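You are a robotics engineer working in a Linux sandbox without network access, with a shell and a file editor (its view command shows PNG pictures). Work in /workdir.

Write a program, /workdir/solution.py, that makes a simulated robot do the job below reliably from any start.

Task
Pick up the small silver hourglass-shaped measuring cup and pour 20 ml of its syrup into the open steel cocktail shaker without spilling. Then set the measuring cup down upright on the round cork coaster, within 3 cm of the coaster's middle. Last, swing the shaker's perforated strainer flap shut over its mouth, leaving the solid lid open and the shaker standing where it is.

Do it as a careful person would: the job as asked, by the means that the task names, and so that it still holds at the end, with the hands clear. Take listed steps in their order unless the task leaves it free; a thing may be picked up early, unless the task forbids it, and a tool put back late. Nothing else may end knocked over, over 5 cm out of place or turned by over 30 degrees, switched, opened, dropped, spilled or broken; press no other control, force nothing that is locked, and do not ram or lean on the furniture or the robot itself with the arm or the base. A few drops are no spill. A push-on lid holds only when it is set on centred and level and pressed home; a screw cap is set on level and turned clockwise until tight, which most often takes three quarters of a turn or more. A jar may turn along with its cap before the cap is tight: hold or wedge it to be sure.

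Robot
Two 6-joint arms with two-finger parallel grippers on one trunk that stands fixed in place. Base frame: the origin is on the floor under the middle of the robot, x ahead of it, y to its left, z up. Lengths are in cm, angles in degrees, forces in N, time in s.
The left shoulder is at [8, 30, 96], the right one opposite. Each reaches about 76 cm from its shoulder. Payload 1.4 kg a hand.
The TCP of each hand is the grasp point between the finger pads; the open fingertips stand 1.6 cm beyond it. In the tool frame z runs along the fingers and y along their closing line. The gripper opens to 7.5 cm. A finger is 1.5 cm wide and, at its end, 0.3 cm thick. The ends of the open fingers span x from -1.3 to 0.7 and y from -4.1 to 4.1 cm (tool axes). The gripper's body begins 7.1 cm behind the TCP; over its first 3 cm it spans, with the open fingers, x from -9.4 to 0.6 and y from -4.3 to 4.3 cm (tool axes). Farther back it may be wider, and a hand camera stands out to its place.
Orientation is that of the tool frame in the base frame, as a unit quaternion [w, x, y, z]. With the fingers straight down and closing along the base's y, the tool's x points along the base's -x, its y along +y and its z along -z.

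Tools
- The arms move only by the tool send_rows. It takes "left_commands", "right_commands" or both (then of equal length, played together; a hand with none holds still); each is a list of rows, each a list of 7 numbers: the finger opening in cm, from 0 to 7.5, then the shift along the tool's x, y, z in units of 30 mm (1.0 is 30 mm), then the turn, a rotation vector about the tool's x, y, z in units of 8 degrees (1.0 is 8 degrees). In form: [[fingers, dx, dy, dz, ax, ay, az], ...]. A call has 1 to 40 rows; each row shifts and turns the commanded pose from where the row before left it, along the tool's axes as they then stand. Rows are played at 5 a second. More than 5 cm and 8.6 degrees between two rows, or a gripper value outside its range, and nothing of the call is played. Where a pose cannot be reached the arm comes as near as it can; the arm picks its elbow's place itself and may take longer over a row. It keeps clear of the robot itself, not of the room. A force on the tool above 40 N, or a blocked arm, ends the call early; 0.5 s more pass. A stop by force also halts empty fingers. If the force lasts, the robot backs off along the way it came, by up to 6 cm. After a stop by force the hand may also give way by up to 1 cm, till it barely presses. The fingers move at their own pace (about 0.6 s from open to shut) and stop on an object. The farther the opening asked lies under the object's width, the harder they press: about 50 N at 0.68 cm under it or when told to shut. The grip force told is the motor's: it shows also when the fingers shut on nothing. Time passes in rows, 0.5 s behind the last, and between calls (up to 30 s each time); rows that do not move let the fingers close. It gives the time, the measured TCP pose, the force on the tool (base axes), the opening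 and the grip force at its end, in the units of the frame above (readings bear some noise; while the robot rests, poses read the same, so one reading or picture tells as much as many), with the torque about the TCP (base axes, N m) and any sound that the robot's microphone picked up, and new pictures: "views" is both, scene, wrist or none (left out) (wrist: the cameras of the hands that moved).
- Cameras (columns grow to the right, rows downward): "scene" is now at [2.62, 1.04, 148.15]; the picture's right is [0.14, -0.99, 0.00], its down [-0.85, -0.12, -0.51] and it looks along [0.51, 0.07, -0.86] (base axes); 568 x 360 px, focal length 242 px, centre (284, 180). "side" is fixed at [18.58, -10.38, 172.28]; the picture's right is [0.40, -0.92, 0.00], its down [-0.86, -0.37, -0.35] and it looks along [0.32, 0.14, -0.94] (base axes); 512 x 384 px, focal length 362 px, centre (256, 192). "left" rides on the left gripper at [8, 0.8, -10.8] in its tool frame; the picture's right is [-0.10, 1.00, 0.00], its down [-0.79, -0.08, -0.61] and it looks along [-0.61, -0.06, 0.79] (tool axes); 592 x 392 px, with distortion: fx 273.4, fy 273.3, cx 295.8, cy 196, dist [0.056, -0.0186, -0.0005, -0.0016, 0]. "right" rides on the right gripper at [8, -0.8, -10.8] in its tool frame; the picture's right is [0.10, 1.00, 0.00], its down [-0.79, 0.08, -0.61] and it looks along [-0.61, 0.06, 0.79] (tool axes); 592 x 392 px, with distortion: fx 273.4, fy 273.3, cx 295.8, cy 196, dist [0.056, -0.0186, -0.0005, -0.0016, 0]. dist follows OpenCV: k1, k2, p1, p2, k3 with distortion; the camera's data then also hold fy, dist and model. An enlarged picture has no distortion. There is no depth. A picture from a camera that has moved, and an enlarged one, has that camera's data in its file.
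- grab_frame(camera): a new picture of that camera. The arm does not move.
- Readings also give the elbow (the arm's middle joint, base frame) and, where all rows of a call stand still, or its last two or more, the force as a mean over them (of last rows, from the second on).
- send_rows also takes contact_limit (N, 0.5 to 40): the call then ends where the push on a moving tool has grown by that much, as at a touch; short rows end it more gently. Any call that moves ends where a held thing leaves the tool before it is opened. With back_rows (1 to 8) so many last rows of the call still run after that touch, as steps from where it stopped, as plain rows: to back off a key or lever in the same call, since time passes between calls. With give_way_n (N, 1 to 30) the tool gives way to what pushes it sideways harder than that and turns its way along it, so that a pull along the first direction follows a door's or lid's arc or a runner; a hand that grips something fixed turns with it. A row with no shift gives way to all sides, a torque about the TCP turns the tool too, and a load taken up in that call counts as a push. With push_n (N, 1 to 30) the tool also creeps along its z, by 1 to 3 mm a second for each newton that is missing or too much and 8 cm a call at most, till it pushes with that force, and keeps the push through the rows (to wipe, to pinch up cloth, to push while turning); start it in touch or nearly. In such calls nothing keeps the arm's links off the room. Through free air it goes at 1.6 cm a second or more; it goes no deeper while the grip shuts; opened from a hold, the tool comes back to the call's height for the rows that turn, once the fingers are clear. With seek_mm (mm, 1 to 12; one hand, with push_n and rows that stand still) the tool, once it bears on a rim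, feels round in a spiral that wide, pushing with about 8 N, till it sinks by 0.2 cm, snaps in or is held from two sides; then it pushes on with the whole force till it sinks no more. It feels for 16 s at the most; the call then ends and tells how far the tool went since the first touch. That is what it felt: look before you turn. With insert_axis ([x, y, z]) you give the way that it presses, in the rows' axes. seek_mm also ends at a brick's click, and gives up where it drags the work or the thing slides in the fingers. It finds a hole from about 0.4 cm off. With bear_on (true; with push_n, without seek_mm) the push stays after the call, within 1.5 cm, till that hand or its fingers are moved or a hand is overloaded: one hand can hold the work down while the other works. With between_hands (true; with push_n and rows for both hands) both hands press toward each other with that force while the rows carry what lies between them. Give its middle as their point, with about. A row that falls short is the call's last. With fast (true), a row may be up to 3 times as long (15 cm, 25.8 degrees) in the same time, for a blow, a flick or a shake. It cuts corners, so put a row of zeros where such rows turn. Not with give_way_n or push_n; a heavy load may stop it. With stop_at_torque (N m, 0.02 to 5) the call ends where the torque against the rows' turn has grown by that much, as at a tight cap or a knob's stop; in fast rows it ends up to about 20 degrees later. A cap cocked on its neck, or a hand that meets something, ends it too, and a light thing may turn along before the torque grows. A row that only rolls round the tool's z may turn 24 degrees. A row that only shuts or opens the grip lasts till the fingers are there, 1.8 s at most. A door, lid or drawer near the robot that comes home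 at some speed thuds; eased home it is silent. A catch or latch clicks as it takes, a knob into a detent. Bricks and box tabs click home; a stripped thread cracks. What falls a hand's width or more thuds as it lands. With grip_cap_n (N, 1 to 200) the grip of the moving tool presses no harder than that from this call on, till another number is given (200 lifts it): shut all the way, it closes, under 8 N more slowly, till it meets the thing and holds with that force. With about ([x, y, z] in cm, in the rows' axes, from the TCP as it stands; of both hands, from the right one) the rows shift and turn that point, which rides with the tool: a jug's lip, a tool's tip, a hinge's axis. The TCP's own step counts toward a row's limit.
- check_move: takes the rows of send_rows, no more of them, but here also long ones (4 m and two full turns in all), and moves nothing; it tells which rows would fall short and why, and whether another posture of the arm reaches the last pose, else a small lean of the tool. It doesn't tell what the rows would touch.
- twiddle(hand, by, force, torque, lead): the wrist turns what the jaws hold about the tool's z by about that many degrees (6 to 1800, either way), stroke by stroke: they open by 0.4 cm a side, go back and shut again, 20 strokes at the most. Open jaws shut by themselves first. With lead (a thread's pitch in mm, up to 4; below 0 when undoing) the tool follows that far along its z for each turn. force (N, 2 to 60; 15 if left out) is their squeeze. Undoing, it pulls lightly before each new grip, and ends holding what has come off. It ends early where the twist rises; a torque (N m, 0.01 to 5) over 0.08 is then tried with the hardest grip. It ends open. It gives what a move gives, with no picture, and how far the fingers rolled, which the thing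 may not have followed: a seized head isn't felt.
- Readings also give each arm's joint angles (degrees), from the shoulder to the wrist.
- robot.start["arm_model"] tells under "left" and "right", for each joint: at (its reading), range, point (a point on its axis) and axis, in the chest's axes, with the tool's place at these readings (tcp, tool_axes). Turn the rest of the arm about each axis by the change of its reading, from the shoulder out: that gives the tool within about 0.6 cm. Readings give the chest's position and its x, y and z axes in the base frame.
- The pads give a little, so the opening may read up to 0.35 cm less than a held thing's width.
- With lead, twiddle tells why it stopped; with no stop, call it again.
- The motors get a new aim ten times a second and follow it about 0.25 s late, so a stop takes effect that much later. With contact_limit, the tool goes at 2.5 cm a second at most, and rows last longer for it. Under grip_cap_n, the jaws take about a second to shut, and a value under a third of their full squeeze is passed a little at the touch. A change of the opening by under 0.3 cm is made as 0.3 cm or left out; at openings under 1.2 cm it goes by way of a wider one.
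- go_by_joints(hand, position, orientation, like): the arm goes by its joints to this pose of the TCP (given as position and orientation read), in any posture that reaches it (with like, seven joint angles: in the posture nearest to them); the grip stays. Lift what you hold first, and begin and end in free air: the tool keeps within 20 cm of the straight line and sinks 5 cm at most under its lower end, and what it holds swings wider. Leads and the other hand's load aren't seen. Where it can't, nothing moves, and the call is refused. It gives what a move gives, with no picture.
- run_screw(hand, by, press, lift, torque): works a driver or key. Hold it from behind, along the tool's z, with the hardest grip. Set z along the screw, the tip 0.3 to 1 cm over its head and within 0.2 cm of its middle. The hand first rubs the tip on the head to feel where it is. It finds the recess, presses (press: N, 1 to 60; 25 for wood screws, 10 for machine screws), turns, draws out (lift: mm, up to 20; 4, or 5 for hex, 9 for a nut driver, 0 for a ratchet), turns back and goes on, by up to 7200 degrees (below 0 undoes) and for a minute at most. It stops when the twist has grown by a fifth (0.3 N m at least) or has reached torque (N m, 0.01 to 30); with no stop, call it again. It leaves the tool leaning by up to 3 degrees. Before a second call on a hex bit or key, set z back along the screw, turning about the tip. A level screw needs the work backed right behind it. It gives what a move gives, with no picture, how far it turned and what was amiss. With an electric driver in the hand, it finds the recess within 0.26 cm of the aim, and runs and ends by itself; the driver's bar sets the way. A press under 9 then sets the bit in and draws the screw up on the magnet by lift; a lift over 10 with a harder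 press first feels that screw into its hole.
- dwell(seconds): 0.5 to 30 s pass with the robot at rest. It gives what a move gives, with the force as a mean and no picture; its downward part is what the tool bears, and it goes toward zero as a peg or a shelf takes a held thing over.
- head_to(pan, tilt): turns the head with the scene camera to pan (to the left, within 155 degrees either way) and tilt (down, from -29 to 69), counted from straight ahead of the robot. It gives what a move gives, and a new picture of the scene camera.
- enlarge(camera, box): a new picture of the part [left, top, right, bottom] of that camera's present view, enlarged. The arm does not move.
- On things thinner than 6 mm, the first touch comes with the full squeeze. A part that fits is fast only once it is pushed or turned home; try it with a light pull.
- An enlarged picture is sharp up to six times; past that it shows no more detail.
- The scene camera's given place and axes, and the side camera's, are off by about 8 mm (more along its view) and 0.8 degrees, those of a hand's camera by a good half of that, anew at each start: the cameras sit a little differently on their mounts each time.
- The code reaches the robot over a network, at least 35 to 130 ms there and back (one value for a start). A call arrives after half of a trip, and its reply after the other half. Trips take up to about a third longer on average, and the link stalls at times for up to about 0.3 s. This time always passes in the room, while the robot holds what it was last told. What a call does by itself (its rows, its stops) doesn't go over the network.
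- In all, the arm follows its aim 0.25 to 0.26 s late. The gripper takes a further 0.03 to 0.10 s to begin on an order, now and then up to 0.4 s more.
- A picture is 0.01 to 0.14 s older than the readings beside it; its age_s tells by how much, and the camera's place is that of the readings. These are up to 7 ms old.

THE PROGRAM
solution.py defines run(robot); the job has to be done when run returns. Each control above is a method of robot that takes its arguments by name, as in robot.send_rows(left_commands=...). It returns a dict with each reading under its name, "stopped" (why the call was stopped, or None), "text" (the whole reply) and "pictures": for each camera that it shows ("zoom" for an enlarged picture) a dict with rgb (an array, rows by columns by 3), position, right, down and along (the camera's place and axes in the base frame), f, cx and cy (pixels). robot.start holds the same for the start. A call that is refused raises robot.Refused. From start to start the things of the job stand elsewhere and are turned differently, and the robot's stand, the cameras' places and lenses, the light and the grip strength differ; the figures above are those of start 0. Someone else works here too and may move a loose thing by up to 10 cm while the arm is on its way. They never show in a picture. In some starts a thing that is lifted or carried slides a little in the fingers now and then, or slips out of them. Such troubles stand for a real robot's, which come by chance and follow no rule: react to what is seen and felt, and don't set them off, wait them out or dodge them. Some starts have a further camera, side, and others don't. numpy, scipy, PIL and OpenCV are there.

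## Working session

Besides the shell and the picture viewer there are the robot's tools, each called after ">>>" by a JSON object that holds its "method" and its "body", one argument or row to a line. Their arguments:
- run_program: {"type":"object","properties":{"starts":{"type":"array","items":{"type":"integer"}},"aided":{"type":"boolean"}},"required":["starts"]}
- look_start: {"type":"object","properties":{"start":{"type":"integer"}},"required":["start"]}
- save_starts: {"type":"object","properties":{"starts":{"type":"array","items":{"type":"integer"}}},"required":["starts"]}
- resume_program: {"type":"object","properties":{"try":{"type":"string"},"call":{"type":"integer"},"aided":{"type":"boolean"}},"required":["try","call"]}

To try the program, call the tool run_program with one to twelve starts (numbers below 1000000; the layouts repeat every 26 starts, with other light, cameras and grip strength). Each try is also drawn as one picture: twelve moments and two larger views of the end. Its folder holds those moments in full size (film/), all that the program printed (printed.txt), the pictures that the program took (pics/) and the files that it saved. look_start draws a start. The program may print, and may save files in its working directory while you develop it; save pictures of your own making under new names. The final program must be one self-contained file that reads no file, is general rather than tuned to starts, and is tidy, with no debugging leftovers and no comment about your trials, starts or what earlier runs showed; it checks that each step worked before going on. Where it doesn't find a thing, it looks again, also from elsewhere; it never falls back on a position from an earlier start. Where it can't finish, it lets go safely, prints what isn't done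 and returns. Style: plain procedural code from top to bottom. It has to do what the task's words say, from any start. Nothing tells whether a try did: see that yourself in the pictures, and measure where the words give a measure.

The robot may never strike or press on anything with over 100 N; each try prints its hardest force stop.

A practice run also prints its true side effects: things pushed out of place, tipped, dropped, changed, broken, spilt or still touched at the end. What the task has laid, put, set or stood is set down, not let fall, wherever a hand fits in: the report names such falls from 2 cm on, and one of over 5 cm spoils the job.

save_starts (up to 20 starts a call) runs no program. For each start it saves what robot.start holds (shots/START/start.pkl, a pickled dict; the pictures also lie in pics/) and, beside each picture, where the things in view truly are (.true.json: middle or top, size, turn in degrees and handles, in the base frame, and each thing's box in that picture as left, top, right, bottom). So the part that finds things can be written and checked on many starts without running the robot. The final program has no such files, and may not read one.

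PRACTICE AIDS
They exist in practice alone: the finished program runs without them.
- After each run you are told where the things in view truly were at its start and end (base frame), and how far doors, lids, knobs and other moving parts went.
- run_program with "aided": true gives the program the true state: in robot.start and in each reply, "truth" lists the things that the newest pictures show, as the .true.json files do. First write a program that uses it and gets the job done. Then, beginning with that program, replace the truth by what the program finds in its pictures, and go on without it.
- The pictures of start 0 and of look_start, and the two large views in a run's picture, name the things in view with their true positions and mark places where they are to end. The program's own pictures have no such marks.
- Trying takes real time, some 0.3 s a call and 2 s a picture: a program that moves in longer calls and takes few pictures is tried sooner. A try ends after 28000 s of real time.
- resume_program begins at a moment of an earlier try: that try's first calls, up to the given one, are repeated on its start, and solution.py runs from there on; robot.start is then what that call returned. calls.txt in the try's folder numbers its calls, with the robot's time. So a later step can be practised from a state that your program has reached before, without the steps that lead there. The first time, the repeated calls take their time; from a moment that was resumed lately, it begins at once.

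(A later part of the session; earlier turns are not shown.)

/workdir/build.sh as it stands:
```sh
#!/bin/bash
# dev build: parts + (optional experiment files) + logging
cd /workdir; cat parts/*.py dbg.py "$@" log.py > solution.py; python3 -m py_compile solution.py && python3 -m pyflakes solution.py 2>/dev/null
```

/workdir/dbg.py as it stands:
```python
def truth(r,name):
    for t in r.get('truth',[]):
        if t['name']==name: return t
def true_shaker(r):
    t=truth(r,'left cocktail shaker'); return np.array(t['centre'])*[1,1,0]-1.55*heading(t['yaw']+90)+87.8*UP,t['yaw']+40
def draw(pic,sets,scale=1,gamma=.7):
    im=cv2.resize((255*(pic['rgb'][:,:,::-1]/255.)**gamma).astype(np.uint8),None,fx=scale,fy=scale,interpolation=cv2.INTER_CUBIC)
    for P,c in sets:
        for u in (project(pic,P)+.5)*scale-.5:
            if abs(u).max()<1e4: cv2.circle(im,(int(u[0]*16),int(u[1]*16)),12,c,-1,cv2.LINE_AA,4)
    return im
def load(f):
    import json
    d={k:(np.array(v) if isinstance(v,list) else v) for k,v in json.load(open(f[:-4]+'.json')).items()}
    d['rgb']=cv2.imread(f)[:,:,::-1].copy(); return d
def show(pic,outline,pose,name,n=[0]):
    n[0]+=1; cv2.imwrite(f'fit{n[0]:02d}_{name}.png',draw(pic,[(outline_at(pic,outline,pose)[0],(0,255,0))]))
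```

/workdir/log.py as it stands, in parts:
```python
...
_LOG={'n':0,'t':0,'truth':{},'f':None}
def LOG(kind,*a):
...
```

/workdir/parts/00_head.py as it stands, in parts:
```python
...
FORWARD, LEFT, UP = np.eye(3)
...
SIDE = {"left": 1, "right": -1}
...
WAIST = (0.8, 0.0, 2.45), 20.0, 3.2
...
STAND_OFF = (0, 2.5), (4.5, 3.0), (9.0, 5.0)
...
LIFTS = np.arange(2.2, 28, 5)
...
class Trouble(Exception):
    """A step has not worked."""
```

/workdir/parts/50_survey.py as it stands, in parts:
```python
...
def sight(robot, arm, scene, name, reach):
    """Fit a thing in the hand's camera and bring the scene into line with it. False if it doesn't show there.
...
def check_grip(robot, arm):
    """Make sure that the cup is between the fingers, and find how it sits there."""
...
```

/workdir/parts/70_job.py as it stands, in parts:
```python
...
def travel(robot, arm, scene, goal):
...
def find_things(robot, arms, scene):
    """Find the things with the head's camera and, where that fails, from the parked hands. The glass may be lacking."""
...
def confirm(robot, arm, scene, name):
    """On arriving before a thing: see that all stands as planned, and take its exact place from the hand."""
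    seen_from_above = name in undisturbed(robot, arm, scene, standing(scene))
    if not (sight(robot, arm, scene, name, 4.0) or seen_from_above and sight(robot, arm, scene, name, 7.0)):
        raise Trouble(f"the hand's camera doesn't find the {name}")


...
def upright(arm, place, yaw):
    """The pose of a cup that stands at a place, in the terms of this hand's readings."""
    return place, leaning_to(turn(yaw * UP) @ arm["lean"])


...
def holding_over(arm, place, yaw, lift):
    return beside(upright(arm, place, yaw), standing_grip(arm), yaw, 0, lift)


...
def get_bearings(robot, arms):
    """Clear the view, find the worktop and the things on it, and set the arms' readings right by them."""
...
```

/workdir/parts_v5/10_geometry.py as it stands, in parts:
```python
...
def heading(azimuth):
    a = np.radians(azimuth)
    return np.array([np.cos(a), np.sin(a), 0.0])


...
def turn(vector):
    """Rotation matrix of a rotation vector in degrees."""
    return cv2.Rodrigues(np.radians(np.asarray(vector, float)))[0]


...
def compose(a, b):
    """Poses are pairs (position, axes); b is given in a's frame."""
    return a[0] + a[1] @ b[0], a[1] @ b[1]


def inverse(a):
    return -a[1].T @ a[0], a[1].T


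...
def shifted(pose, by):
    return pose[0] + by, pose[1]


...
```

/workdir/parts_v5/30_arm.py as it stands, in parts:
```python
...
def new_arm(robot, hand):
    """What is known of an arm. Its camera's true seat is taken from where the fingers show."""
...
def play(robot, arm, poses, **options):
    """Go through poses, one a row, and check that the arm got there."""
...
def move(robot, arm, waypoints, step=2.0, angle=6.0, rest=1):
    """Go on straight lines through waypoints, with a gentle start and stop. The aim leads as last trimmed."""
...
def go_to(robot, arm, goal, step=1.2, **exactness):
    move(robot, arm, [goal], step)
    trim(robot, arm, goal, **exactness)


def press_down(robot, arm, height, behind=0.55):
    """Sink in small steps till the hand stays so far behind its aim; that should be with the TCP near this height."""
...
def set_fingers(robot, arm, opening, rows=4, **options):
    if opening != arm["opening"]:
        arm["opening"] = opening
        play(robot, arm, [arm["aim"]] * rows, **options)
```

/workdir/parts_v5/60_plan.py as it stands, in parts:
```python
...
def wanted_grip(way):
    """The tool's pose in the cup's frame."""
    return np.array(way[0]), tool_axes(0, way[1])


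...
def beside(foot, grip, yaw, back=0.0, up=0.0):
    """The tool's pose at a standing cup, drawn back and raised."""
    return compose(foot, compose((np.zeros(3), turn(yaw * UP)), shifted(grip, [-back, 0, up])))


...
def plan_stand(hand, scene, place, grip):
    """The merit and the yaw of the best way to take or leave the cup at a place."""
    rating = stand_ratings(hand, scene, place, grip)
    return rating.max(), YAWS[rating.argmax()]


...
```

```bash
cd /workdir; cat > x8.py <<'EOF'
VARIANTS=[(0.5,2.2,20,0),(0.9,2.3,20,0),(1.3,2.3,20,0),(0.9,2.3,20,10),(0.9,2.3,13,0)]
def run(robot):
    arms = {hand: new_arm(robot, hand) for hand in SIDE}
    scene = get_bearings(robot, arms); find_things(robot, arms, scene)
    arm=arms['left']; seed=int(robot.start['pictures']['scene']['rgb'].sum())
    rating,yaw=plan_stand('left',scene,scene['cup'][0],wanted_grip(WAIST)); LOG('rating',rating,yaw)
    home=scene['cup'][0]-scene['offset']+[-.5,.5,0]
    travel(robot,arm,scene,beside(scene['cup'],wanted_grip(WAIST),yaw,*STAND_OFF[-1])); confirm(robot,arm,scene,'cup')
    def true():
        j=truth(robot.enlarge(camera='scene',box=[0,0,568,360]),'jigger') or _LOG['truth']['jigger']
        return (np.array(j['centre'])-arm['read'][0])@np.array([heading(yaw),heading(yaw+90),UP]).T,j['tilt']
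    try:
      for n in range(30):
        if _LOG['t']>520: break
        d,h,p,back=VARIANTS[(seed+n)%len(VARIANTS)]; way=((d,0.0,h),float(p),3.2)
        at=lambda *o: beside(scene['cup'],wanted_grip(way),yaw,*o)
        for k in ((1,0) if n==0 else (0,)):
            go_to(robot,arm,at(*STAND_OFF[k]),within=.35,angle=1.5)
            if not sight(robot,arm,scene,'cup',2.0): raise Trouble('gone')
        go_to(robot,arm,at(),.8,within=.2,angle=1.2)
        set_fingers(robot,arm,0.0,4,grip_cap_n=25); play(robot,arm,[arm['aim']]*2,grip_cap_n=200)
        lifted,cup=at(0,LIFTS[0]),scene.pop('cup')
        arm.update(cup=compose(inverse(arm['pose']),cup),way=way,held_width=arm['width'],lean=cup[1][:,2]@turn(yaw*UP),most_lean=15,way_back=[])
        R=turn(-back*heading(yaw+90))@lifted[1]
        up=lifted[0]+[0,0,9],R; far=lifted[0]+[3,12,14],R
        w0=arm['width']; stop=''
        try: move(robot,arm,[shifted(lifted,[0,0,3]),up],1.5)
        except Trouble as t: stop='stop'
        p0,t0=true(); p1,t1=p0,t0; c=0; w1=arm['width']
        while c<8 and abs(arm['width']-w1)<.1 and w0-w1<.1 and not stop:
            c+=1; w1=arm['width']
            try: move(robot,arm,[far,up,far,up],2.0)
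            except Trouble as t:
                stop='stop'
                if arm['width']>1.5: move(robot,arm,[up],2.0)
            p1,t1=true()
            if np.linalg.norm(p1-p0)>.6 or abs(t1-t0)>5: break
        LOG('EVENT',d,h,p,back,'cycles',c,'w',w0,w1,arm['width'],'p',p0,p1-p0,'tilt',t0,t1,stop)
        if arm['width']<1.5: break
        arm['held_width']=arm['width']; check_grip(robot,arm)
        place=np.r_[(home+scene['offset'])[:2],cup[0][2]]
        go_to(robot,arm,holding_over(arm,place,yaw,1.5),within=.4)
        try: press_down(robot,arm,holding_over(arm,place,yaw,0)[0][2])
        except Trouble as t: LOG('note',t)
        scene['cup']=upright(arm,compose(arm['pose'],arm['cup'])[0],yaw); arm.update(cup=None)
        set_fingers(robot,arm,7.5)
    except Trouble as t:
        LOG('TROUBLE',t); print(n,t)
EOF
./build.sh x8.py
```

```text
(no output)
```

>>> {"method": "run_program", "body": {
  "starts": [8,34,60,112,138,164,190,242,4454,268],
  "aided": true
}}

```text
start 8: the program ran to its end; ended at 530 s after 303 calls; force stops 0; side effects: none; picture: runs/036_start8/film.png
truly, at the start (base frame, cm): jigger middle [35.1, 5.2, 76.4], turned -62.0 degrees; left cocktail shaker middle [70.6, 6.9, 79.9], turned 1.0 degrees; coaster middle [56.3, -13.7, 72.3], turned 112.0 degrees; left cocktail shaker strainer middle [74.3, 8.5, 92.5], turned to 102.0 degrees (shut 0.0, open 104.0); glasswasher start button middle [50.9, -29.7, 64.1], slid to -0.0 (shut 0.0, open 0.2); shot glass middle [64.6, 29.3, 75.0], turned 45.0 degrees; glasswasher program dial middle [31.9, -12.0, 64.7], turned to 0.0 degrees (shut 0.0, open 240.0); left cocktail shaker lid middle [66.1, 8.9, 91.9], turned to 102.1 degrees (shut 0.0, open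 104.0)
truly, at the end (base frame, cm): jigger middle [35.8, 3.1, 76.4], turned -63.0 degrees; left cocktail shaker middle [70.6, 6.9, 79.9], turned 1.0 degrees; coaster middle [56.3, -13.7, 72.3], turned 112.0 degrees; left cocktail shaker strainer middle [74.3, 8.5, 92.5], turned to 102.0 degrees (shut 0.0, open 104.0); glasswasher power button middle [25.4, -4.3, 64.1], slid to -0.0 (shut 0.0, open 0.2); glasswasher program dial middle [31.9, -12.0, 64.7], turned to 0.0 degrees (shut 0.0, open 240.0); left cocktail shaker lid middle [66.1, 8.9, 91.9], turned to 102.1 degrees (shut 0.0, open 104.0); glasswasher start button middle [50.9, -29.7, 64.1], slid to -0.0 (shut 0.0, open 0.2); glasswasher door middle [41.5, -15.1, 40.2], turned to -0.0 degrees (shut 0.0, open 88.0); shot glass middle [64.6, 29.3, 75.0], turned 45.0 degrees
truly, parts that move: left cocktail shaker strainer turns from 0 (shut) to 104 (open) degrees: 102 at the start, 102 to 102 on the way, 102 at the end; glasswasher start button slides from 0 (shut) to 2 (open) mm: -0 at the start, -0 to -0 on the way, -0 at the end; glasswasher program dial turns from 0 (shut) to 240 (open) degrees: 0 at the start, 0 to 0 on the way, 0 at the end; left cocktail shaker lid turns from 0 (shut) to 104 (open) degrees: 102.1 at the start, 102.1 to 102.1 on the way, 102.1 at the end; glasswasher door turns from 0 (shut) to 88 (open) degrees: -0 at the start, -0 to -0 on the way, -0 at the end; glasswasher power button slides from 0 (shut) to 2 (open) mm: -0 at the start, -0 to -0 on the way, -0 at the end
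real 2060 s

start 34: the program ran to its end; ended at 187 s after 120 calls; force stops 0; side effects: jigger is still touched; picture: runs/036_start34/film.png
truly, at the start (base frame, cm): jigger middle [35.1, 5.2, 76.4], turned -62.0 degrees; left cocktail shaker middle [70.6, 6.9, 79.9], turned 1.0 degrees; coaster middle [56.3, -13.7, 72.3], turned 112.0 degrees; left cocktail shaker strainer middle [74.3, 8.5, 92.5], turned to 102.0 degrees (shut 0.0, open 104.0); glasswasher start button middle [50.9, -29.7, 64.1], slid to -0.0 (shut 0.0, open 0.2); shot glass middle [64.6, 29.3, 75.0], turned 45.0 degrees; glasswasher program dial middle [31.9, -12.0, 64.7], turned to 0.0 degrees (shut 0.0, open 240.0); left cocktail shaker lid middle [66.1, 8.9, 91.9], turned to 102.1 degrees (shut 0.0, open 104.0); glasswasher power button middle [25.4, -4.3, 64.1], slid to -0.0 (shut 0.0, open 0.2)
truly, at the end (base frame, cm): jigger middle [35.3, 5.7, 76.7], turned -62.0 degrees; left cocktail shaker middle [70.6, 6.9, 79.9], turned 1.0 degrees; coaster middle [56.3, -13.7, 72.3], turned 112.0 degrees; left cocktail shaker strainer middle [74.3, 8.5, 92.5], turned to 102.0 degrees (shut 0.0, open 104.0); glasswasher power button middle [25.4, -4.3, 64.1], slid to -0.0 (shut 0.0, open 0.2); glasswasher program dial middle [31.9, -12.0, 64.7], turned to 0.0 degrees (shut 0.0, open 240.0); left cocktail shaker lid middle [66.1, 8.9, 91.9], turned to 102.1 degrees (shut 0.0, open 104.0); glasswasher start button middle [50.9, -29.7, 64.1], slid to -0.0 (shut 0.0, open 0.2); shot glass middle [64.6, 29.3, 75.0], turned 45.0 degrees; glasswasher door middle [41.5, -15.1, 40.2], turned to -0.0 degrees (shut 0.0, open 88.0)
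truly, parts that move: left cocktail shaker strainer turns from 0 (shut) to 104 (open) degrees: 102 at the start, 102 to 102 on the way, 102 at the end; glasswasher start button slides from 0 (shut) to 2 (open) mm: -0 at the start, -0 to -0 on the way, -0 at the end; glasswasher program dial turns from 0 (shut) to 240 (open) degrees: 0 at the start, 0 to 0 on the way, 0 at the end; left cocktail shaker lid turns from 0 (shut) to 104 (open) degrees: 102.1 at the start, 102.1 to 102.1 on the way, 102.1 at the end; glasswasher power button slides from 0 (shut) to 2 (open) mm: -0 at the start, -0 to -0 on the way, -0 at the end; glasswasher door turns from 0 (shut) to 88 (open) degrees: -0 at the start, -0 to -0 on the way, -0 at the end
2 the left arm didn't get through: stopped in row 1 (left hand): the held thing left the tool; the commanded pose is now the measured one
real 629 s

start 60: the program ran to its end; ended at 583 s after 318 calls; force stops 0; side effects: none; picture: runs/036_start60/film.png
truly, at the start (base frame, cm): jigger middle [35.1, 5.2, 76.4], turned -62.0 degrees; left cocktail shaker middle [70.6, 6.9, 79.9], turned 1.0 degrees; coaster middle [56.3, -13.7, 72.3], turned 112.0 degrees; left cocktail shaker strainer middle [74.3, 8.5, 92.5], turned to 102.0 degrees (shut 0.0, open 104.0); glasswasher start button middle [50.9, -29.7, 64.1], slid to -0.0 (shut 0.0, open 0.2); shot glass middle [64.6, 29.3, 75.0], turned 45.0 degrees; glasswasher program dial middle [31.9, -12.0, 64.7], turned to 0.0 degrees (shut 0.0, open 240.0); left cocktail shaker lid middle [66.1, 8.9, 91.9], turned to 102.1 degrees (shut 0.0, open 104.0)
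truly, at the end (base frame, cm): jigger middle [35.8, 2.8, 76.4], turned -62.0 degrees; left cocktail shaker middle [70.6, 6.9, 79.9], turned 1.0 degrees; coaster middle [56.3, -13.7, 72.3], turned 112.0 degrees; left cocktail shaker strainer middle [74.3, 8.5, 92.5], turned to 102.0 degrees (shut 0.0, open 104.0); glasswasher power button middle [25.4, -4.3, 64.1], slid to -0.0 (shut 0.0, open 0.2); glasswasher program dial middle [31.9, -12.0, 64.7], turned to 0.0 degrees (shut 0.0, open 240.0); left cocktail shaker lid middle [66.1, 8.9, 91.9], turned to 102.1 degrees (shut 0.0, open 104.0); glasswasher start button middle [50.9, -29.7, 64.1], slid to -0.0 (shut 0.0, open 0.2); glasswasher door middle [41.5, -15.1, 40.2], turned to -0.0 degrees (shut 0.0, open 88.0); shot glass middle [64.6, 29.3, 75.0], turned 45.0 degrees
truly, parts that move: left cocktail shaker strainer turns from 0 (shut) to 104 (open) degrees: 102 at the start, 102 to 102 on the way, 102 at the end; glasswasher start button slides from 0 (shut) to 2 (open) mm: -0 at the start, -0 to -0 on the way, -0 at the end; glasswasher program dial turns from 0 (shut) to 240 (open) degrees: 0 at the start, 0 to 0 on the way, 0 at the end; left cocktail shaker lid turns from 0 (shut) to 104 (open) degrees: 102.1 at the start, 102.1 to 102.1 on the way, 102.1 at the end; glasswasher door turns from 0 (shut) to 88 (open) degrees: -0 at the start, -0 to -0 on the way, -0 at the end; glasswasher power button slides from 0 (shut) to 2 (open) mm: -0 at the start, -0 to -0 on the way, -0 at the end
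real 2439 s

start 112: the program ran to its end; ended at 583 s after 306 calls; force stops 0; side effects: none; picture: runs/036_start112/film.png
truly, at the start (base frame, cm): jigger middle [35.1, 5.2, 76.4], turned -62.0 degrees; left cocktail shaker middle [70.6, 6.9, 79.9], turned 1.0 degrees; coaster middle [56.3, -13.7, 72.3], turned 112.0 degrees; left cocktail shaker strainer middle [74.3, 8.5, 92.5], turned to 102.0 degrees (shut 0.0, open 104.0); glasswasher start button middle [50.9, -29.7, 64.1], slid to -0.0 (shut 0.0, open 0.2); shot glass middle [64.6, 29.3, 75.0], turned 45.0 degrees; glasswasher program dial middle [31.9, -12.0, 64.7], turned to 0.0 degrees (shut 0.0, open 240.0); left cocktail shaker lid middle [66.1, 8.9, 91.9], turned to 102.1 degrees (shut 0.0, open 104.0)
truly, at the end (base frame, cm): jigger middle [35.6, 3.2, 76.4], turned -68.0 degrees; left cocktail shaker middle [70.6, 6.9, 79.9], turned 1.0 degrees; coaster middle [56.3, -13.7, 72.3], turned 112.0 degrees; left cocktail shaker strainer middle [74.3, 8.5, 92.5], turned to 102.0 degrees (shut 0.0, open 104.0); glasswasher power button middle [25.4, -4.3, 64.1], slid to -0.0 (shut 0.0, open 0.2); glasswasher program dial middle [31.9, -12.0, 64.7], turned to 0.0 degrees (shut 0.0, open 240.0); left cocktail shaker lid middle [66.1, 8.9, 91.9], turned to 102.1 degrees (shut 0.0, open 104.0); glasswasher start button middle [50.9, -29.7, 64.1], slid to -0.0 (shut 0.0, open 0.2); glasswasher door middle [41.5, -15.1, 40.2], turned to -0.0 degrees (shut 0.0, open 88.0); shot glass middle [64.6, 29.3, 75.0], turned 45.0 degrees
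truly, parts that move: left cocktail shaker strainer turns from 0 (shut) to 104 (open) degrees: 102 at the start, 102 to 102 on the way, 102 at the end; glasswasher start button slides from 0 (shut) to 2 (open) mm: -0 at the start, -0 to -0 on the way, -0 at the end; glasswasher program dial turns from 0 (shut) to 240 (open) degrees: 0 at the start, 0 to 0 on the way, 0 at the end; left cocktail shaker lid turns from 0 (shut) to 104 (open) degrees: 102.1 at the start, 102.1 to 102.1 on the way, 102.1 at the end; glasswasher door turns from 0 (shut) to 88 (open) degrees: -0 at the start, -0 to -0 on the way, -0 at the end; glasswasher power button slides from 0 (shut) to 2 (open) mm: -0 at the start, -0 to -0 on the way, -0 at the end
real 2395 s

start 138: the program ran to its end; ended at 154 s after 85 calls; force stops 0; side effects: jigger is still touched; picture: runs/036_start138/film.png
truly, at the start (base frame, cm): jigger middle [35.1, 5.2, 76.4], turned -62.0 degrees; left cocktail shaker middle [70.6, 6.9, 79.9], turned 1.0 degrees; coaster middle [56.3, -13.7, 72.3], turned 112.0 degrees; left cocktail shaker strainer middle [74.3, 8.5, 92.5], turned to 102.0 degrees (shut 0.0, open 104.0); glasswasher start button middle [50.9, -29.7, 64.1], slid to -0.0 (shut 0.0, open 0.2); shot glass middle [64.6, 29.3, 75.0], turned 45.0 degrees; glasswasher program dial middle [31.9, -12.0, 64.7], turned to 0.0 degrees (shut 0.0, open 240.0); left cocktail shaker lid middle [66.1, 8.9, 91.9], turned to 102.1 degrees (shut 0.0, open 104.0)
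truly, at the end (base frame, cm): jigger middle [35.1, 4.7, 84.6], turned -67.0 degrees; left cocktail shaker middle [70.6, 6.9, 79.9], turned 1.0 degrees; coaster middle [56.3, -13.7, 72.3], turned 112.0 degrees; left cocktail shaker strainer middle [74.3, 8.5, 92.5], turned to 102.0 degrees (shut 0.0, open 104.0); glasswasher power button middle [25.4, -4.3, 64.1], slid to -0.0 (shut 0.0, open 0.2); glasswasher program dial middle [31.9, -12.0, 64.7], turned to 0.0 degrees (shut 0.0, open 240.0); left cocktail shaker lid middle [66.1, 8.9, 91.9], turned to 102.1 degrees (shut 0.0, open 104.0); glasswasher start button middle [50.9, -29.7, 64.1], slid to -0.0 (shut 0.0, open 0.2); shot glass middle [64.6, 29.3, 75.0], turned 45.0 degrees
truly, parts that move: left cocktail shaker strainer turns from 0 (shut) to 104 (open) degrees: 102 at the start, 102 to 102 on the way, 102 at the end; glasswasher start button slides from 0 (shut) to 2 (open) mm: -0 at the start, -0 to -0 on the way, -0 at the end; glasswasher program dial turns from 0 (shut) to 240 (open) degrees: 0 at the start, 0 to 0 on the way, 0 at the end; left cocktail shaker lid turns from 0 (shut) to 104 (open) degrees: 102.1 at the start, 102.1 to 102.1 on the way, 102.1 at the end; glasswasher door turns from 0 (shut) to 88 (open) degrees: -0 at the start, -0 to -0 on the way, -0 at the end; glasswasher power button slides from 0 (shut) to 2 (open) mm: -0 at the start, -0 to -0 on the way, -0 at the end
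1 the left arm didn't get through: it fell short
real 692 s

start 164: the program ran to its end; ended at 373 s after 215 calls; force stops 0; side effects: jigger is still touched; picture: runs/036_start164/film.png
truly, at the start (base frame, cm): jigger middle [35.1, 5.2, 76.4], turned -62.0 degrees; left cocktail shaker middle [70.6, 6.9, 79.9], turned 1.0 degrees; coaster middle [56.3, -13.7, 72.3], turned 112.0 degrees; left cocktail shaker strainer middle [74.3, 8.5, 92.5], turned to 102.0 degrees (shut 0.0, open 104.0); glasswasher start button middle [50.9, -29.7, 64.1], slid to -0.0 (shut 0.0, open 0.2); shot glass middle [64.6, 29.3, 75.0], turned 45.0 degrees; glasswasher program dial middle [31.9, -12.0, 64.7], turned to 0.0 degrees (shut 0.0, open 240.0); left cocktail shaker lid middle [66.1, 8.9, 91.9], turned to 102.1 degrees (shut 0.0, open 104.0)
truly, at the end (base frame, cm): jigger middle [35.0, 4.2, 81.4], turned -71.0 degrees; left cocktail shaker middle [70.6, 6.9, 79.9], turned 1.0 degrees; coaster middle [56.3, -13.7, 72.3], turned 112.0 degrees; left cocktail shaker strainer middle [74.3, 8.5, 92.5], turned to 102.0 degrees (shut 0.0, open 104.0); glasswasher power button middle [25.4, -4.3, 64.1], slid to -0.0 (shut 0.0, open 0.2); glasswasher program dial middle [31.9, -12.0, 64.7], turned to 0.0 degrees (shut 0.0, open 240.0); left cocktail shaker lid middle [66.1, 8.9, 91.9], turned to 102.1 degrees (shut 0.0, open 104.0); glasswasher start button middle [50.9, -29.7, 64.1], slid to -0.0 (shut 0.0, open 0.2); shot glass middle [64.6, 29.3, 75.0], turned 45.0 degrees; glasswasher door middle [41.5, -15.1, 40.2], turned to -0.0 degrees (shut 0.0, open 88.0)
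truly, parts that move: left cocktail shaker strainer turns from 0 (shut) to 104 (open) degrees: 102 at the start, 102 to 102 on the way, 102 at the end; glasswasher start button slides from 0 (shut) to 2 (open) mm: -0 at the start, -0 to -0 on the way, -0 at the end; glasswasher program dial turns from 0 (shut) to 240 (open) degrees: 0 at the start, 0 to 0 on the way, 0 at the end; left cocktail shaker lid turns from 0 (shut) to 104 (open) degrees: 102.1 at the start, 102.1 to 102.1 on the way, 102.1 at the end; glasswasher door turns from 0 (shut) to 88 (open) degrees: -0 at the start, -0 to -0 on the way, -0 at the end; glasswasher power button slides from 0 (shut) to 2 (open) mm: -0 at the start, -0 to -0 on the way, -0 at the end
5 the left arm didn't get through: it fell short
real 1431 s

start 190: the program ran to its end; ended at 565 s after 311 calls; force stops 0; side effects: none; picture: runs/036_start190/film.png
truly, at the start (base frame, cm): jigger middle [35.1, 5.2, 76.4], turned -62.0 degrees; left cocktail shaker middle [70.6, 6.9, 79.9], turned 1.0 degrees; coaster middle [56.3, -13.7, 72.3], turned 112.0 degrees; left cocktail shaker strainer middle [74.3, 8.5, 92.5], turned to 102.0 degrees (shut 0.0, open 104.0); glasswasher start button middle [50.9, -29.7, 64.1], slid to -0.0 (shut 0.0, open 0.2); shot glass middle [64.6, 29.3, 75.0], turned 45.0 degrees; glasswasher program dial middle [31.9, -12.0, 64.7], turned to 0.0 degrees (shut 0.0, open 240.0); left cocktail shaker lid middle [66.1, 8.9, 91.9], turned to 102.1 degrees (shut 0.0, open 104.0)
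truly, at the end (base frame, cm): jigger middle [35.7, 2.5, 76.4], turned -63.0 degrees; left cocktail shaker middle [70.6, 6.9, 79.9], turned 1.0 degrees; coaster middle [56.3, -13.7, 72.3], turned 112.0 degrees; left cocktail shaker strainer middle [74.3, 8.5, 92.5], turned to 102.0 degrees (shut 0.0, open 104.0); glasswasher power button middle [25.4, -4.3, 64.1], slid to -0.0 (shut 0.0, open 0.2); glasswasher program dial middle [31.9, -12.0, 64.7], turned to 0.0 degrees (shut 0.0, open 240.0); left cocktail shaker lid middle [66.1, 8.9, 91.9], turned to 102.1 degrees (shut 0.0, open 104.0); glasswasher start button middle [50.9, -29.7, 64.1], slid to -0.0 (shut 0.0, open 0.2); glasswasher door middle [41.5, -15.1, 40.2], turned to -0.0 degrees (shut 0.0, open 88.0); shot glass middle [64.6, 29.3, 75.0], turned 45.0 degrees
truly, parts that move: left cocktail shaker strainer turns from 0 (shut) to 104 (open) degrees: 102 at the start, 102 to 102 on the way, 102 at the end; glasswasher start button slides from 0 (shut) to 2 (open) mm: -0 at the start, -0 to -0 on the way, -0 at the end; glasswasher program dial turns from 0 (shut) to 240 (open) degrees: 0 at the start, 0 to 0 on the way, 0 at the end; left cocktail shaker lid turns from 0 (shut) to 104 (open) degrees: 102.1 at the start, 102.1 to 102.1 on the way, 102.1 at the end; glasswasher power button slides from 0 (shut) to 2 (open) mm: -0 at the start, -0 to -0 on the way, -0 at the end; glasswasher door turns from 0 (shut) to 88 (open) degrees: -0 at the start, -0 to -0 on the way, -0 at the end
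real 2078 s

start 242: the program ran to its end; ended at 581 s after 334 calls; force stops 0; side effects: none; picture: runs/036_start242/film.png
truly, at the start (base frame, cm): jigger middle [35.1, 5.2, 76.4], turned -62.0 degrees; left cocktail shaker middle [70.6, 6.9, 79.9], turned 1.0 degrees; coaster middle [56.3, -13.7, 72.3], turned 112.0 degrees; left cocktail shaker strainer middle [74.3, 8.5, 92.5], turned to 102.0 degrees (shut 0.0, open 104.0); glasswasher start button middle [50.9, -29.7, 64.1], slid to -0.0 (shut 0.0, open 0.2); shot glass middle [64.6, 29.3, 75.0], turned 45.0 degrees; glasswasher program dial middle [31.9, -12.0, 64.7], turned to 0.0 degrees (shut 0.0, open 240.0); left cocktail shaker lid middle [66.1, 8.9, 91.9], turned to 102.1 degrees (shut 0.0, open 104.0)
truly, at the end (base frame, cm): jigger middle [36.2, 3.3, 76.4], turned -63.0 degrees; left cocktail shaker middle [70.6, 6.9, 79.9], turned 1.0 degrees; coaster middle [56.3, -13.7, 72.3], turned 112.0 degrees; left cocktail shaker strainer middle [74.3, 8.5, 92.5], turned to 102.0 degrees (shut 0.0, open 104.0); glasswasher power button middle [25.4, -4.3, 64.1], slid to -0.0 (shut 0.0, open 0.2); glasswasher program dial middle [31.9, -12.0, 64.7], turned to 0.0 degrees (shut 0.0, open 240.0); left cocktail shaker lid middle [66.1, 8.9, 91.9], turned to 102.1 degrees (shut 0.0, open 104.0); glasswasher start button middle [50.9, -29.7, 64.1], slid to -0.0 (shut 0.0, open 0.2); shot glass middle [64.6, 29.3, 75.0], turned 45.0 degrees; glasswasher door middle [41.5, -15.1, 40.2], turned to -0.0 degrees (shut 0.0, open 88.0)
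truly, parts that move: left cocktail shaker strainer turns from 0 (shut) to 104 (open) degrees: 102 at the start, 102 to 102 on the way, 102 at the end; glasswasher start button slides from 0 (shut) to 2 (open) mm: -0 at the start, -0 to -0 on the way, -0 at the end; glasswasher program dial turns from 0 (shut) to 240 (open) degrees: 0 at the start, 0 to 0 on the way, 0 at the end; left cocktail shaker lid turns from 0 (shut) to 104 (open) degrees: 102.1 at the start, 102.1 to 102.1 on the way, 102.1 at the end; glasswasher door turns from 0 (shut) to 88 (open) degrees: -0 at the start, -0 to -0 on the way, -0 at the end; glasswasher power button slides from 0 (shut) to 2 (open) mm: -0 at the start, -0 to -0 on the way, -0 at the end
real 2406 s

start 4454: the program ran to its end; ended at 91 s after 73 calls; force stops 0; side effects: jigger tipped; jigger on the floor; spilled 25 ml or g; jigger was dropped, not set down; something was spilt; picture: runs/036_start4454/film.png
truly, at the start (base frame, cm): jigger middle [35.1, 5.2, 76.4], turned -62.0 degrees; left cocktail shaker middle [70.6, 6.9, 79.9], turned 1.0 degrees; coaster middle [56.3, -13.7, 72.3], turned 112.0 degrees; left cocktail shaker strainer middle [74.3, 8.5, 92.5], turned to 102.0 degrees (shut 0.0, open 104.0); glasswasher start button middle [50.9, -29.7, 64.1], slid to -0.0 (shut 0.0, open 0.2); shot glass middle [64.6, 29.3, 75.0], turned 45.0 degrees; glasswasher program dial middle [31.9, -12.0, 64.7], turned to 0.0 degrees (shut 0.0, open 240.0); left cocktail shaker lid middle [66.1, 8.9, 91.9], turned to 102.1 degrees (shut 0.0, open 104.0)
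truly, at the end (base frame, cm): jigger middle [24.6, 11.0, 2.0], turned -164.0 degrees; left cocktail shaker middle [70.6, 6.9, 79.9], turned 1.0 degrees; coaster middle [56.3, -13.7, 72.3], turned 112.0 degrees; left cocktail shaker strainer middle [74.3, 8.5, 92.5], turned to 102.0 degrees (shut 0.0, open 104.0); glasswasher power button middle [25.4, -4.3, 64.1], slid to -0.0 (shut 0.0, open 0.2); glasswasher program dial middle [31.9, -12.0, 64.7], turned to 0.0 degrees (shut 0.0, open 240.0); left cocktail shaker lid middle [66.1, 8.9, 91.9], turned to 102.1 degrees (shut 0.0, open 104.0); glasswasher start button middle [50.9, -29.7, 64.1], slid to -0.0 (shut 0.0, open 0.2); shot glass middle [64.6, 29.3, 75.0], turned 45.0 degrees; glasswasher door middle [41.5, -15.1, 40.2], turned to -0.0 degrees (shut 0.0, open 88.0)
truly, parts that move: left cocktail shaker strainer turns from 0 (shut) to 104 (open) degrees: 102 at the start, 102 to 102 on the way, 102 at the end; glasswasher start button slides from 0 (shut) to 2 (open) mm: -0 at the start, -0 to -0 on the way, -0 at the end; glasswasher program dial turns from 0 (shut) to 240 (open) degrees: 0 at the start, 0 to 0 on the way, 0 at the end; left cocktail shaker lid turns from 0 (shut) to 104 (open) degrees: 102.1 at the start, 102.1 to 102.1 on the way, 102.1 at the end; glasswasher door turns from 0 (shut) to 88 (open) degrees: -0 at the start, -0 to -0 on the way, -0 at the end; glasswasher power button slides from 0 (shut) to 2 (open) mm: -0 at the start, -0 to -0 on the way, -0 at the end
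2 gone
real 396 s

start 268: the program ran to its end; ended at 107 s after 78 calls; force stops 0; side effects: none; picture: runs/036_start268/film.png
truly, at the start (base frame, cm): jigger middle [35.1, 5.2, 76.4], turned -62.0 degrees; left cocktail shaker middle [70.6, 6.9, 79.9], turned 1.0 degrees; coaster middle [56.3, -13.7, 72.3], turned 112.0 degrees; left cocktail shaker strainer middle [74.3, 8.5, 92.5], turned to 102.0 degrees (shut 0.0, open 104.0); glasswasher start button middle [50.9, -29.7, 64.1], slid to -0.0 (shut 0.0, open 0.2); shot glass middle [64.6, 29.3, 75.0], turned 45.0 degrees; glasswasher program dial middle [31.9, -12.0, 64.7], turned to 0.0 degrees (shut 0.0, open 240.0); left cocktail shaker lid middle [66.1, 8.9, 91.9], turned to 102.1 degrees (shut 0.0, open 104.0)
truly, at the end (base frame, cm): jigger middle [34.8, 5.6, 76.4], turned -62.0 degrees; left cocktail shaker middle [70.6, 6.9, 79.9], turned 1.0 degrees; coaster middle [56.3, -13.7, 72.3], turned 112.0 degrees; left cocktail shaker strainer middle [74.3, 8.5, 92.5], turned to 102.0 degrees (shut 0.0, open 104.0); glasswasher power button middle [25.4, -4.3, 64.1], slid to -0.0 (shut 0.0, open 0.2); glasswasher program dial middle [31.9, -12.0, 64.7], turned to 0.0 degrees (shut 0.0, open 240.0); left cocktail shaker lid middle [66.1, 8.9, 91.9], turned to 102.1 degrees (shut 0.0, open 104.0); glasswasher start button middle [50.9, -29.7, 64.1], slid to -0.0 (shut 0.0, open 0.2); shot glass middle [64.6, 29.3, 75.0], turned 45.0 degrees; glasswasher door middle [41.5, -15.1, 40.2], turned to -0.0 degrees (shut 0.0, open 88.0)
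truly, parts that move: left cocktail shaker strainer turns from 0 (shut) to 104 (open) degrees: 102 at the start, 102 to 102 on the way, 102 at the end; glasswasher start button slides from 0 (shut) to 2 (open) mm: -0 at the start, -0 to -0 on the way, -0 at the end; glasswasher program dial turns from 0 (shut) to 240 (open) degrees: 0 at the start, 0 to 0 on the way, 0 at the end; left cocktail shaker lid turns from 0 (shut) to 104 (open) degrees: 102.1 at the start, 102.1 to 102.1 on the way, 102.1 at the end; glasswasher power button slides from 0 (shut) to 2 (open) mm: -0 at the start, -0 to -0 on the way, -0 at the end; glasswasher door turns from 0 (shut) to 88 (open) degrees: -0 at the start, -0 to -0 on the way, -0 at the end
1 gone
real 247 s
```

```bash
cd /workdir; ls; ls runs | tail -30; grep -h EVENT runs/036*/log.txt | sort -k3
```

```text
__pycache__
build.sh
cal_ref.txt
dbg.py
dev.py
e.py
e10.py
e11.py
e12.py
e13.py
e14.py
e15.py
e16.py
e17.py
e9.py
ecommon.py
ed.py
em.pkl
exp_common.py
final.sh
layouts.py
lib0.py
log.py
lv.py
mk.sh
mont.py
o1.txt
o2.txt
o3.txt
o4.txt
parts
parts_v1
parts_v2
parts_v3
parts_v4
parts_v5
pics
plan_test.py
pt2.py
q1.pkl
q2.pkl
runs
scenes.pkl
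shaker.json
shfit.py
shots
sights.pkl
sm.py
solution.py
solution_030.py
solution_033.py
start0
summ.py
t1.py
t10.py
t11.py
t12.py
t13.py
t14.py
t15.py
t16.py
t17.py
t18.py
t19.py
t2.py
t20.py
t21.py
t22.py
t23.py
t24.py
t25.py
t26.py
t27.py
t28.py
t29.py
t3.py
t30-r.py
t30.py
t31.py
t32.py
t33.py
t34.py
t35.py
t36.py
t37.py
t38.py
t39.py
t4.py
t40.py
t41.py
t42.py
t43.py
t44.py
t45.py
t46.py
t47.py
t48.py
t49.py
t5.py
t50.py
t51.py
t52.py
t53.py
t54.py
t55.py
t56.py
t57.py
t58.py
t59.py
t6.py
t60.py
t61.py
t62.py
t63.py
t64.py
t65.py
t66.py
t67.py
t68.py
t69.py
t7.py
t70.py
t71.py
t72.py
t73.py
t74.py
t75.py
t8.py
tab.py
v
vis.py
x1.py
x2.py
x3.py
x4.py
x5.py
x6.py
x7.py
x8.py
xg.py
033_start16
033_start18
033_start4004
033_start4454
033_start5
033_start7
033_start8
034_start18
035_start112
035_start138
035_start164
035_start18
035_start190
035_start216
035_start242
035_start34
035_start4454
035_start60
035_start8
035_start86
036_start112
036_start138
036_start164
036_start190
036_start242
036_start268
036_start34
036_start4454
036_start60
036_start8
41 EVENT 0.50 2.20 20 0 cycles 1 w 2.77 2.77 2.59 p [-0.36  0.64  1.45] [ 0.15 -0.05 -0.19] tilt 1 5 
400 EVENT 0.50 2.20 20 0 cycles 1 w 2.88 2.90 2.28 p [ 0.11  0.66 -0.08] [0.63 0.01 0.27] tilt 4 11 
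102 EVENT 0.50 2.20 20 0 cycles 3 w 2.88 2.86 2.72 p [-0.42  0.56  1.39] [0.04 0.1  0.01] tilt 1 1 
358 EVENT 0.50 2.20 20 0 cycles 4 w 2.59 2.52 2.41 p [-0.69  0.56  1.48] [ 0.46  0.16 -0.2 ] tilt 6 19 
440 EVENT 0.50 2.20 20 0 cycles 5 w 2.67 2.58 2.53 p [-0.6   0.61  1.45] [ 0.29  0.1  -0.08] tilt 3 11 
404 EVENT 0.50 2.20 20 0 cycles 5 w 2.90 2.86 2.73 p [-0.44  0.62  1.28] [0.1  0.01 0.04] tilt 2 2 
85 EVENT 0.50 2.20 20 0 cycles 7 w 2.86 2.81 2.56 p [-0.57  0.62  1.54] [ 0.29  0.07 -0.14] tilt 1 13 
156 EVENT 0.50 2.20 20 0 cycles 7 w 2.97 2.87 2.87 p [-0.66  0.6   1.47] [0.13 0.04 0.04] tilt 1 1 
94 EVENT 0.50 2.20 20 0 cycles 8 w 2.97 2.85 2.85 p [-0.74  0.61  1.55] [0.08 0.06 0.05] tilt 1 1 
282 EVENT 0.50 2.20 20 0 cycles 8 w 2.99 2.92 2.88 p [-0.75  0.61  1.31] [ 0.13 -0.01  0.15] tilt 2 0 
370 EVENT 0.90 2.30 13 0 cycles 2 w 2.48 2.45 2.42 p [-0.2   0.6   0.98] [-0.1   0.16  0.01] tilt 6 13 
372 EVENT 0.90 2.30 13 0 cycles 2 w 2.58 2.43 2.43 p [-0.5   0.73  1.14] [0.18 0.01 0.03] tilt 6 11 
360 EVENT 0.90 2.30 13 0 cycles 2 w 2.60 2.53 2.48 p [-0.74  0.68  1.3 ] [ 0.15  0.05 -0.01] tilt 5 11 
50 EVENT 0.90 2.30 13 0 cycles 2 w 2.62 2.62 2.50 p [-0.8   0.77  1.45] [ 0.31 -0.04 -0.03] tilt 2 10 
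194 EVENT 0.90 2.30 13 0 cycles 3 w 2.56 2.52 2.48 p [-0.72  0.71  1.28] [ 0.03 -0.01  0.11] tilt 5 13 
337 EVENT 0.90 2.30 13 0 cycles 3 w 2.58 2.52 2.48 p [-0.65  0.72  1.44] [ 0.21 -0.02 -0.15] tilt 5 11 
76 EVENT 0.90 2.30 13 0 cycles 6 w 2.59 2.52 2.48 p [-0.62  0.78  1.34] [0.28 0.02 0.  ] tilt 3 9 
91 EVENT 0.90 2.30 13 0 cycles 8 w 2.75 2.68 2.68 p [-0.54  0.7   1.62] [-0.03  0.07 -0.12] tilt 1 2 
291 EVENT 0.90 2.30 13 0 cycles 8 w 3.78 3.74 3.74 p [-1.77  0.37 -0.08] [-0.06  0.23  0.11] tilt 3 2 
552 EVENT 0.90 2.30 13 0 cycles 8 w 3.82 3.82 3.82 p [-1.88  0.46 -0.12] [-0.05  0.02  0.03] tilt 4 4 
69 EVENT 0.90 2.30 20 0 cycles 0 w 3.08 2.22 2.22 p [ 1.27  0.62 -0.92] [0. 0. 0.] tilt 36 36 
39 EVENT 0.90 2.30 20 0 cycles 0 w 3.20 2.38 2.38 p [0.44 0.63 0.47] [0. 0. 0.] tilt 12 12 
42 EVENT 0.90 2.30 20 0 cycles 1 w 3.17 3.20 2.34 p [-0.33  0.65 -0.07] [0.84 0.08 0.58] tilt 6 14 
342 EVENT 0.90 2.30 20 0 cycles 5 w 3.17 3.06 3.06 p [-0.83  0.51  1.41] [ 0.16 -0.04  0.1 ] tilt 2 2 
216 EVENT 0.90 2.30 20 0 cycles 5 w 3.18 3.08 3.08 p [-0.96  0.49  1.13] [0.17 0.13 0.17] tilt 2 1 
433 EVENT 0.90 2.30 20 0 cycles 6 w 3.13 3.02 3.02 p [-0.93  0.6   1.37] [0.12 0.13 0.13] tilt 2 1 
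171 EVENT 0.90 2.30 20 0 cycles 6 w 3.21 3.11 3.10 p [-1.02  0.75  1.29] [0.13 0.02 0.05] tilt 1 1 
170 EVENT 0.90 2.30 20 0 cycles 7 w 3.08 2.97 2.97 p [-0.93  0.69  1.53] [0.21 0.01 0.08] tilt 1 1 
477 EVENT 0.90 2.30 20 0 cycles 7 w 3.15 3.04 3.01 p [-1.04  0.65  1.46] [0.19 0.05 0.15] tilt 1 1 
514 EVENT 0.90 2.30 20 0 cycles 7 w 3.15 3.04 3.02 p [-0.94  0.66  1.34] [0.12 0.07 0.14] tilt 1 1 
158 EVENT 0.90 2.30 20 0 cycles 7 w 3.23 3.13 3.11 p [-0.94  0.52  1.28] [0.16 0.13 0.  ] tilt 1 1 
483 EVENT 0.90 2.30 20 0 cycles 8 w 3.36 3.30 3.30 p [-1.15  0.64  1.07] [-0.1   0.14  0.07] tilt 1 3 
147 EVENT 0.90 2.30 20 10 cycles 0 w 2.95 2.41 2.41 p [0.48 0.63 0.54] [0. 0. 0.] tilt 1 1 
328 EVENT 0.90 2.30 20 10 cycles 0 w 2.97 2.76 2.76 p [-0.59  0.74  0.8 ] [0. 0. 0.] tilt 1 1 
152 EVENT 0.90 2.30 20 10 cycles 4 w 2.50 2.46 2.39 p [-0.57  0.78  1.27] [ 0.25  0.09 -0.13] tilt 3 12 
564 EVENT 0.90 2.30 20 10 cycles 6 w 3.06 2.95 2.95 p [-0.9   0.53  1.2 ] [-0.   0.2  0.1] tilt 8 8 
471 EVENT 0.90 2.30 20 10 cycles 6 w 3.17 3.06 3.06 p [-1.19  0.63  1.07] [0.1  0.18 0.07] tilt 9 9 
291 EVENT 0.90 2.30 20 10 cycles 6 w 3.21 3.11 3.11 p [-1.03  0.56  1.01] [0.01 0.19 0.14] tilt 9 9 
317 EVENT 0.90 2.30 20 10 cycles 7 w 3.13 3.01 2.99 p [-1.13  0.61  1.25] [-0.    0.27  0.09] tilt 9 9 
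164 EVENT 0.90 2.30 20 10 cycles 7 w 3.38 3.27 3.27 p [-1.08  0.56  1.04] [0.14 0.14 0.01] tilt 9 11 
207 EVENT 0.90 2.30 20 10 cycles 8 w 2.99 2.88 2.88 p [-0.91  0.62  1.34] [0.11 0.21 0.13] tilt 8 9 
330 EVENT 0.90 2.30 20 10 cycles 8 w 3.02 2.92 2.92 p [-0.99  0.7   1.35] [-0.01  0.14 -0.01] tilt 9 9 
494 EVENT 1.30 2.30 20 0 cycles 5 w 3.46 3.35 3.35 p [-1.44  0.64  1.42] [ 0.12 -0.01  0.07] tilt 1 1 
404 EVENT 1.30 2.30 20 0 cycles 5 w 3.56 3.46 3.46 p [-1.51  0.59  1.21] [ 0.07  0.03 -0.01] tilt 1 1 
550 EVENT 1.30 2.30 20 0 cycles 6 w 3.40 3.29 3.29 p [-1.43  0.66  1.32] [ 0.16 -0.07  0.11] tilt 2 2 
224 EVENT 1.30 2.30 20 0 cycles 6 w 3.49 3.38 3.38 p [-1.37  0.6   1.23] [ 0.06 -0.03  0.07] tilt 2 1 
243 EVENT 1.30 2.30 20 0 cycles 7 w 3.38 3.27 3.24 p [-1.36  0.7   1.4 ] [ 0.16 -0.13  0.06] tilt 2 2 
247 EVENT 1.30 2.30 20 0 cycles 7 w 3.49 3.38 3.35 p [-1.48  0.58  1.18] [0.01 0.02 0.11] tilt 1 1 
98 EVENT 1.30 2.30 20 0 cycles 8 w 3.30 3.19 3.18 p [-1.29  0.77  1.53] [-0.1  -0.06  0.03] tilt 1 3 
121 EVENT 1.30 2.30 20 0 cycles 8 w 3.31 3.20 3.20 p [-1.18  0.53  1.58] [-0.07  0.05  0.05] tilt 3 4 
568 EVENT 1.30 2.30 20 0 cycles 8 w 3.46 3.57 3.57 p [-1.17  0.69  0.45] [-0.01 -0.02  0.06] tilt 3 3 
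296 EVENT 1.30 2.30 20 0 cycles 8 w 3.53 3.39 3.39 p [-1.61  0.6   1.24] [0.21 0.02 0.13] tilt 2 2 
91 EVENT 1.30 2.30 20 0 cycles 8 w 3.55 3.45 3.42 p [-1.36  0.65  1.25] [ 0.18 -0.04 -0.01] tilt 2 1 
121 EVENT 1.30 2.30 20 0 cycles 8 w 3.56 3.53 3.49 p [-1.62  0.52  1.38] [0.07 0.07 0.04] tilt 2 2 
```

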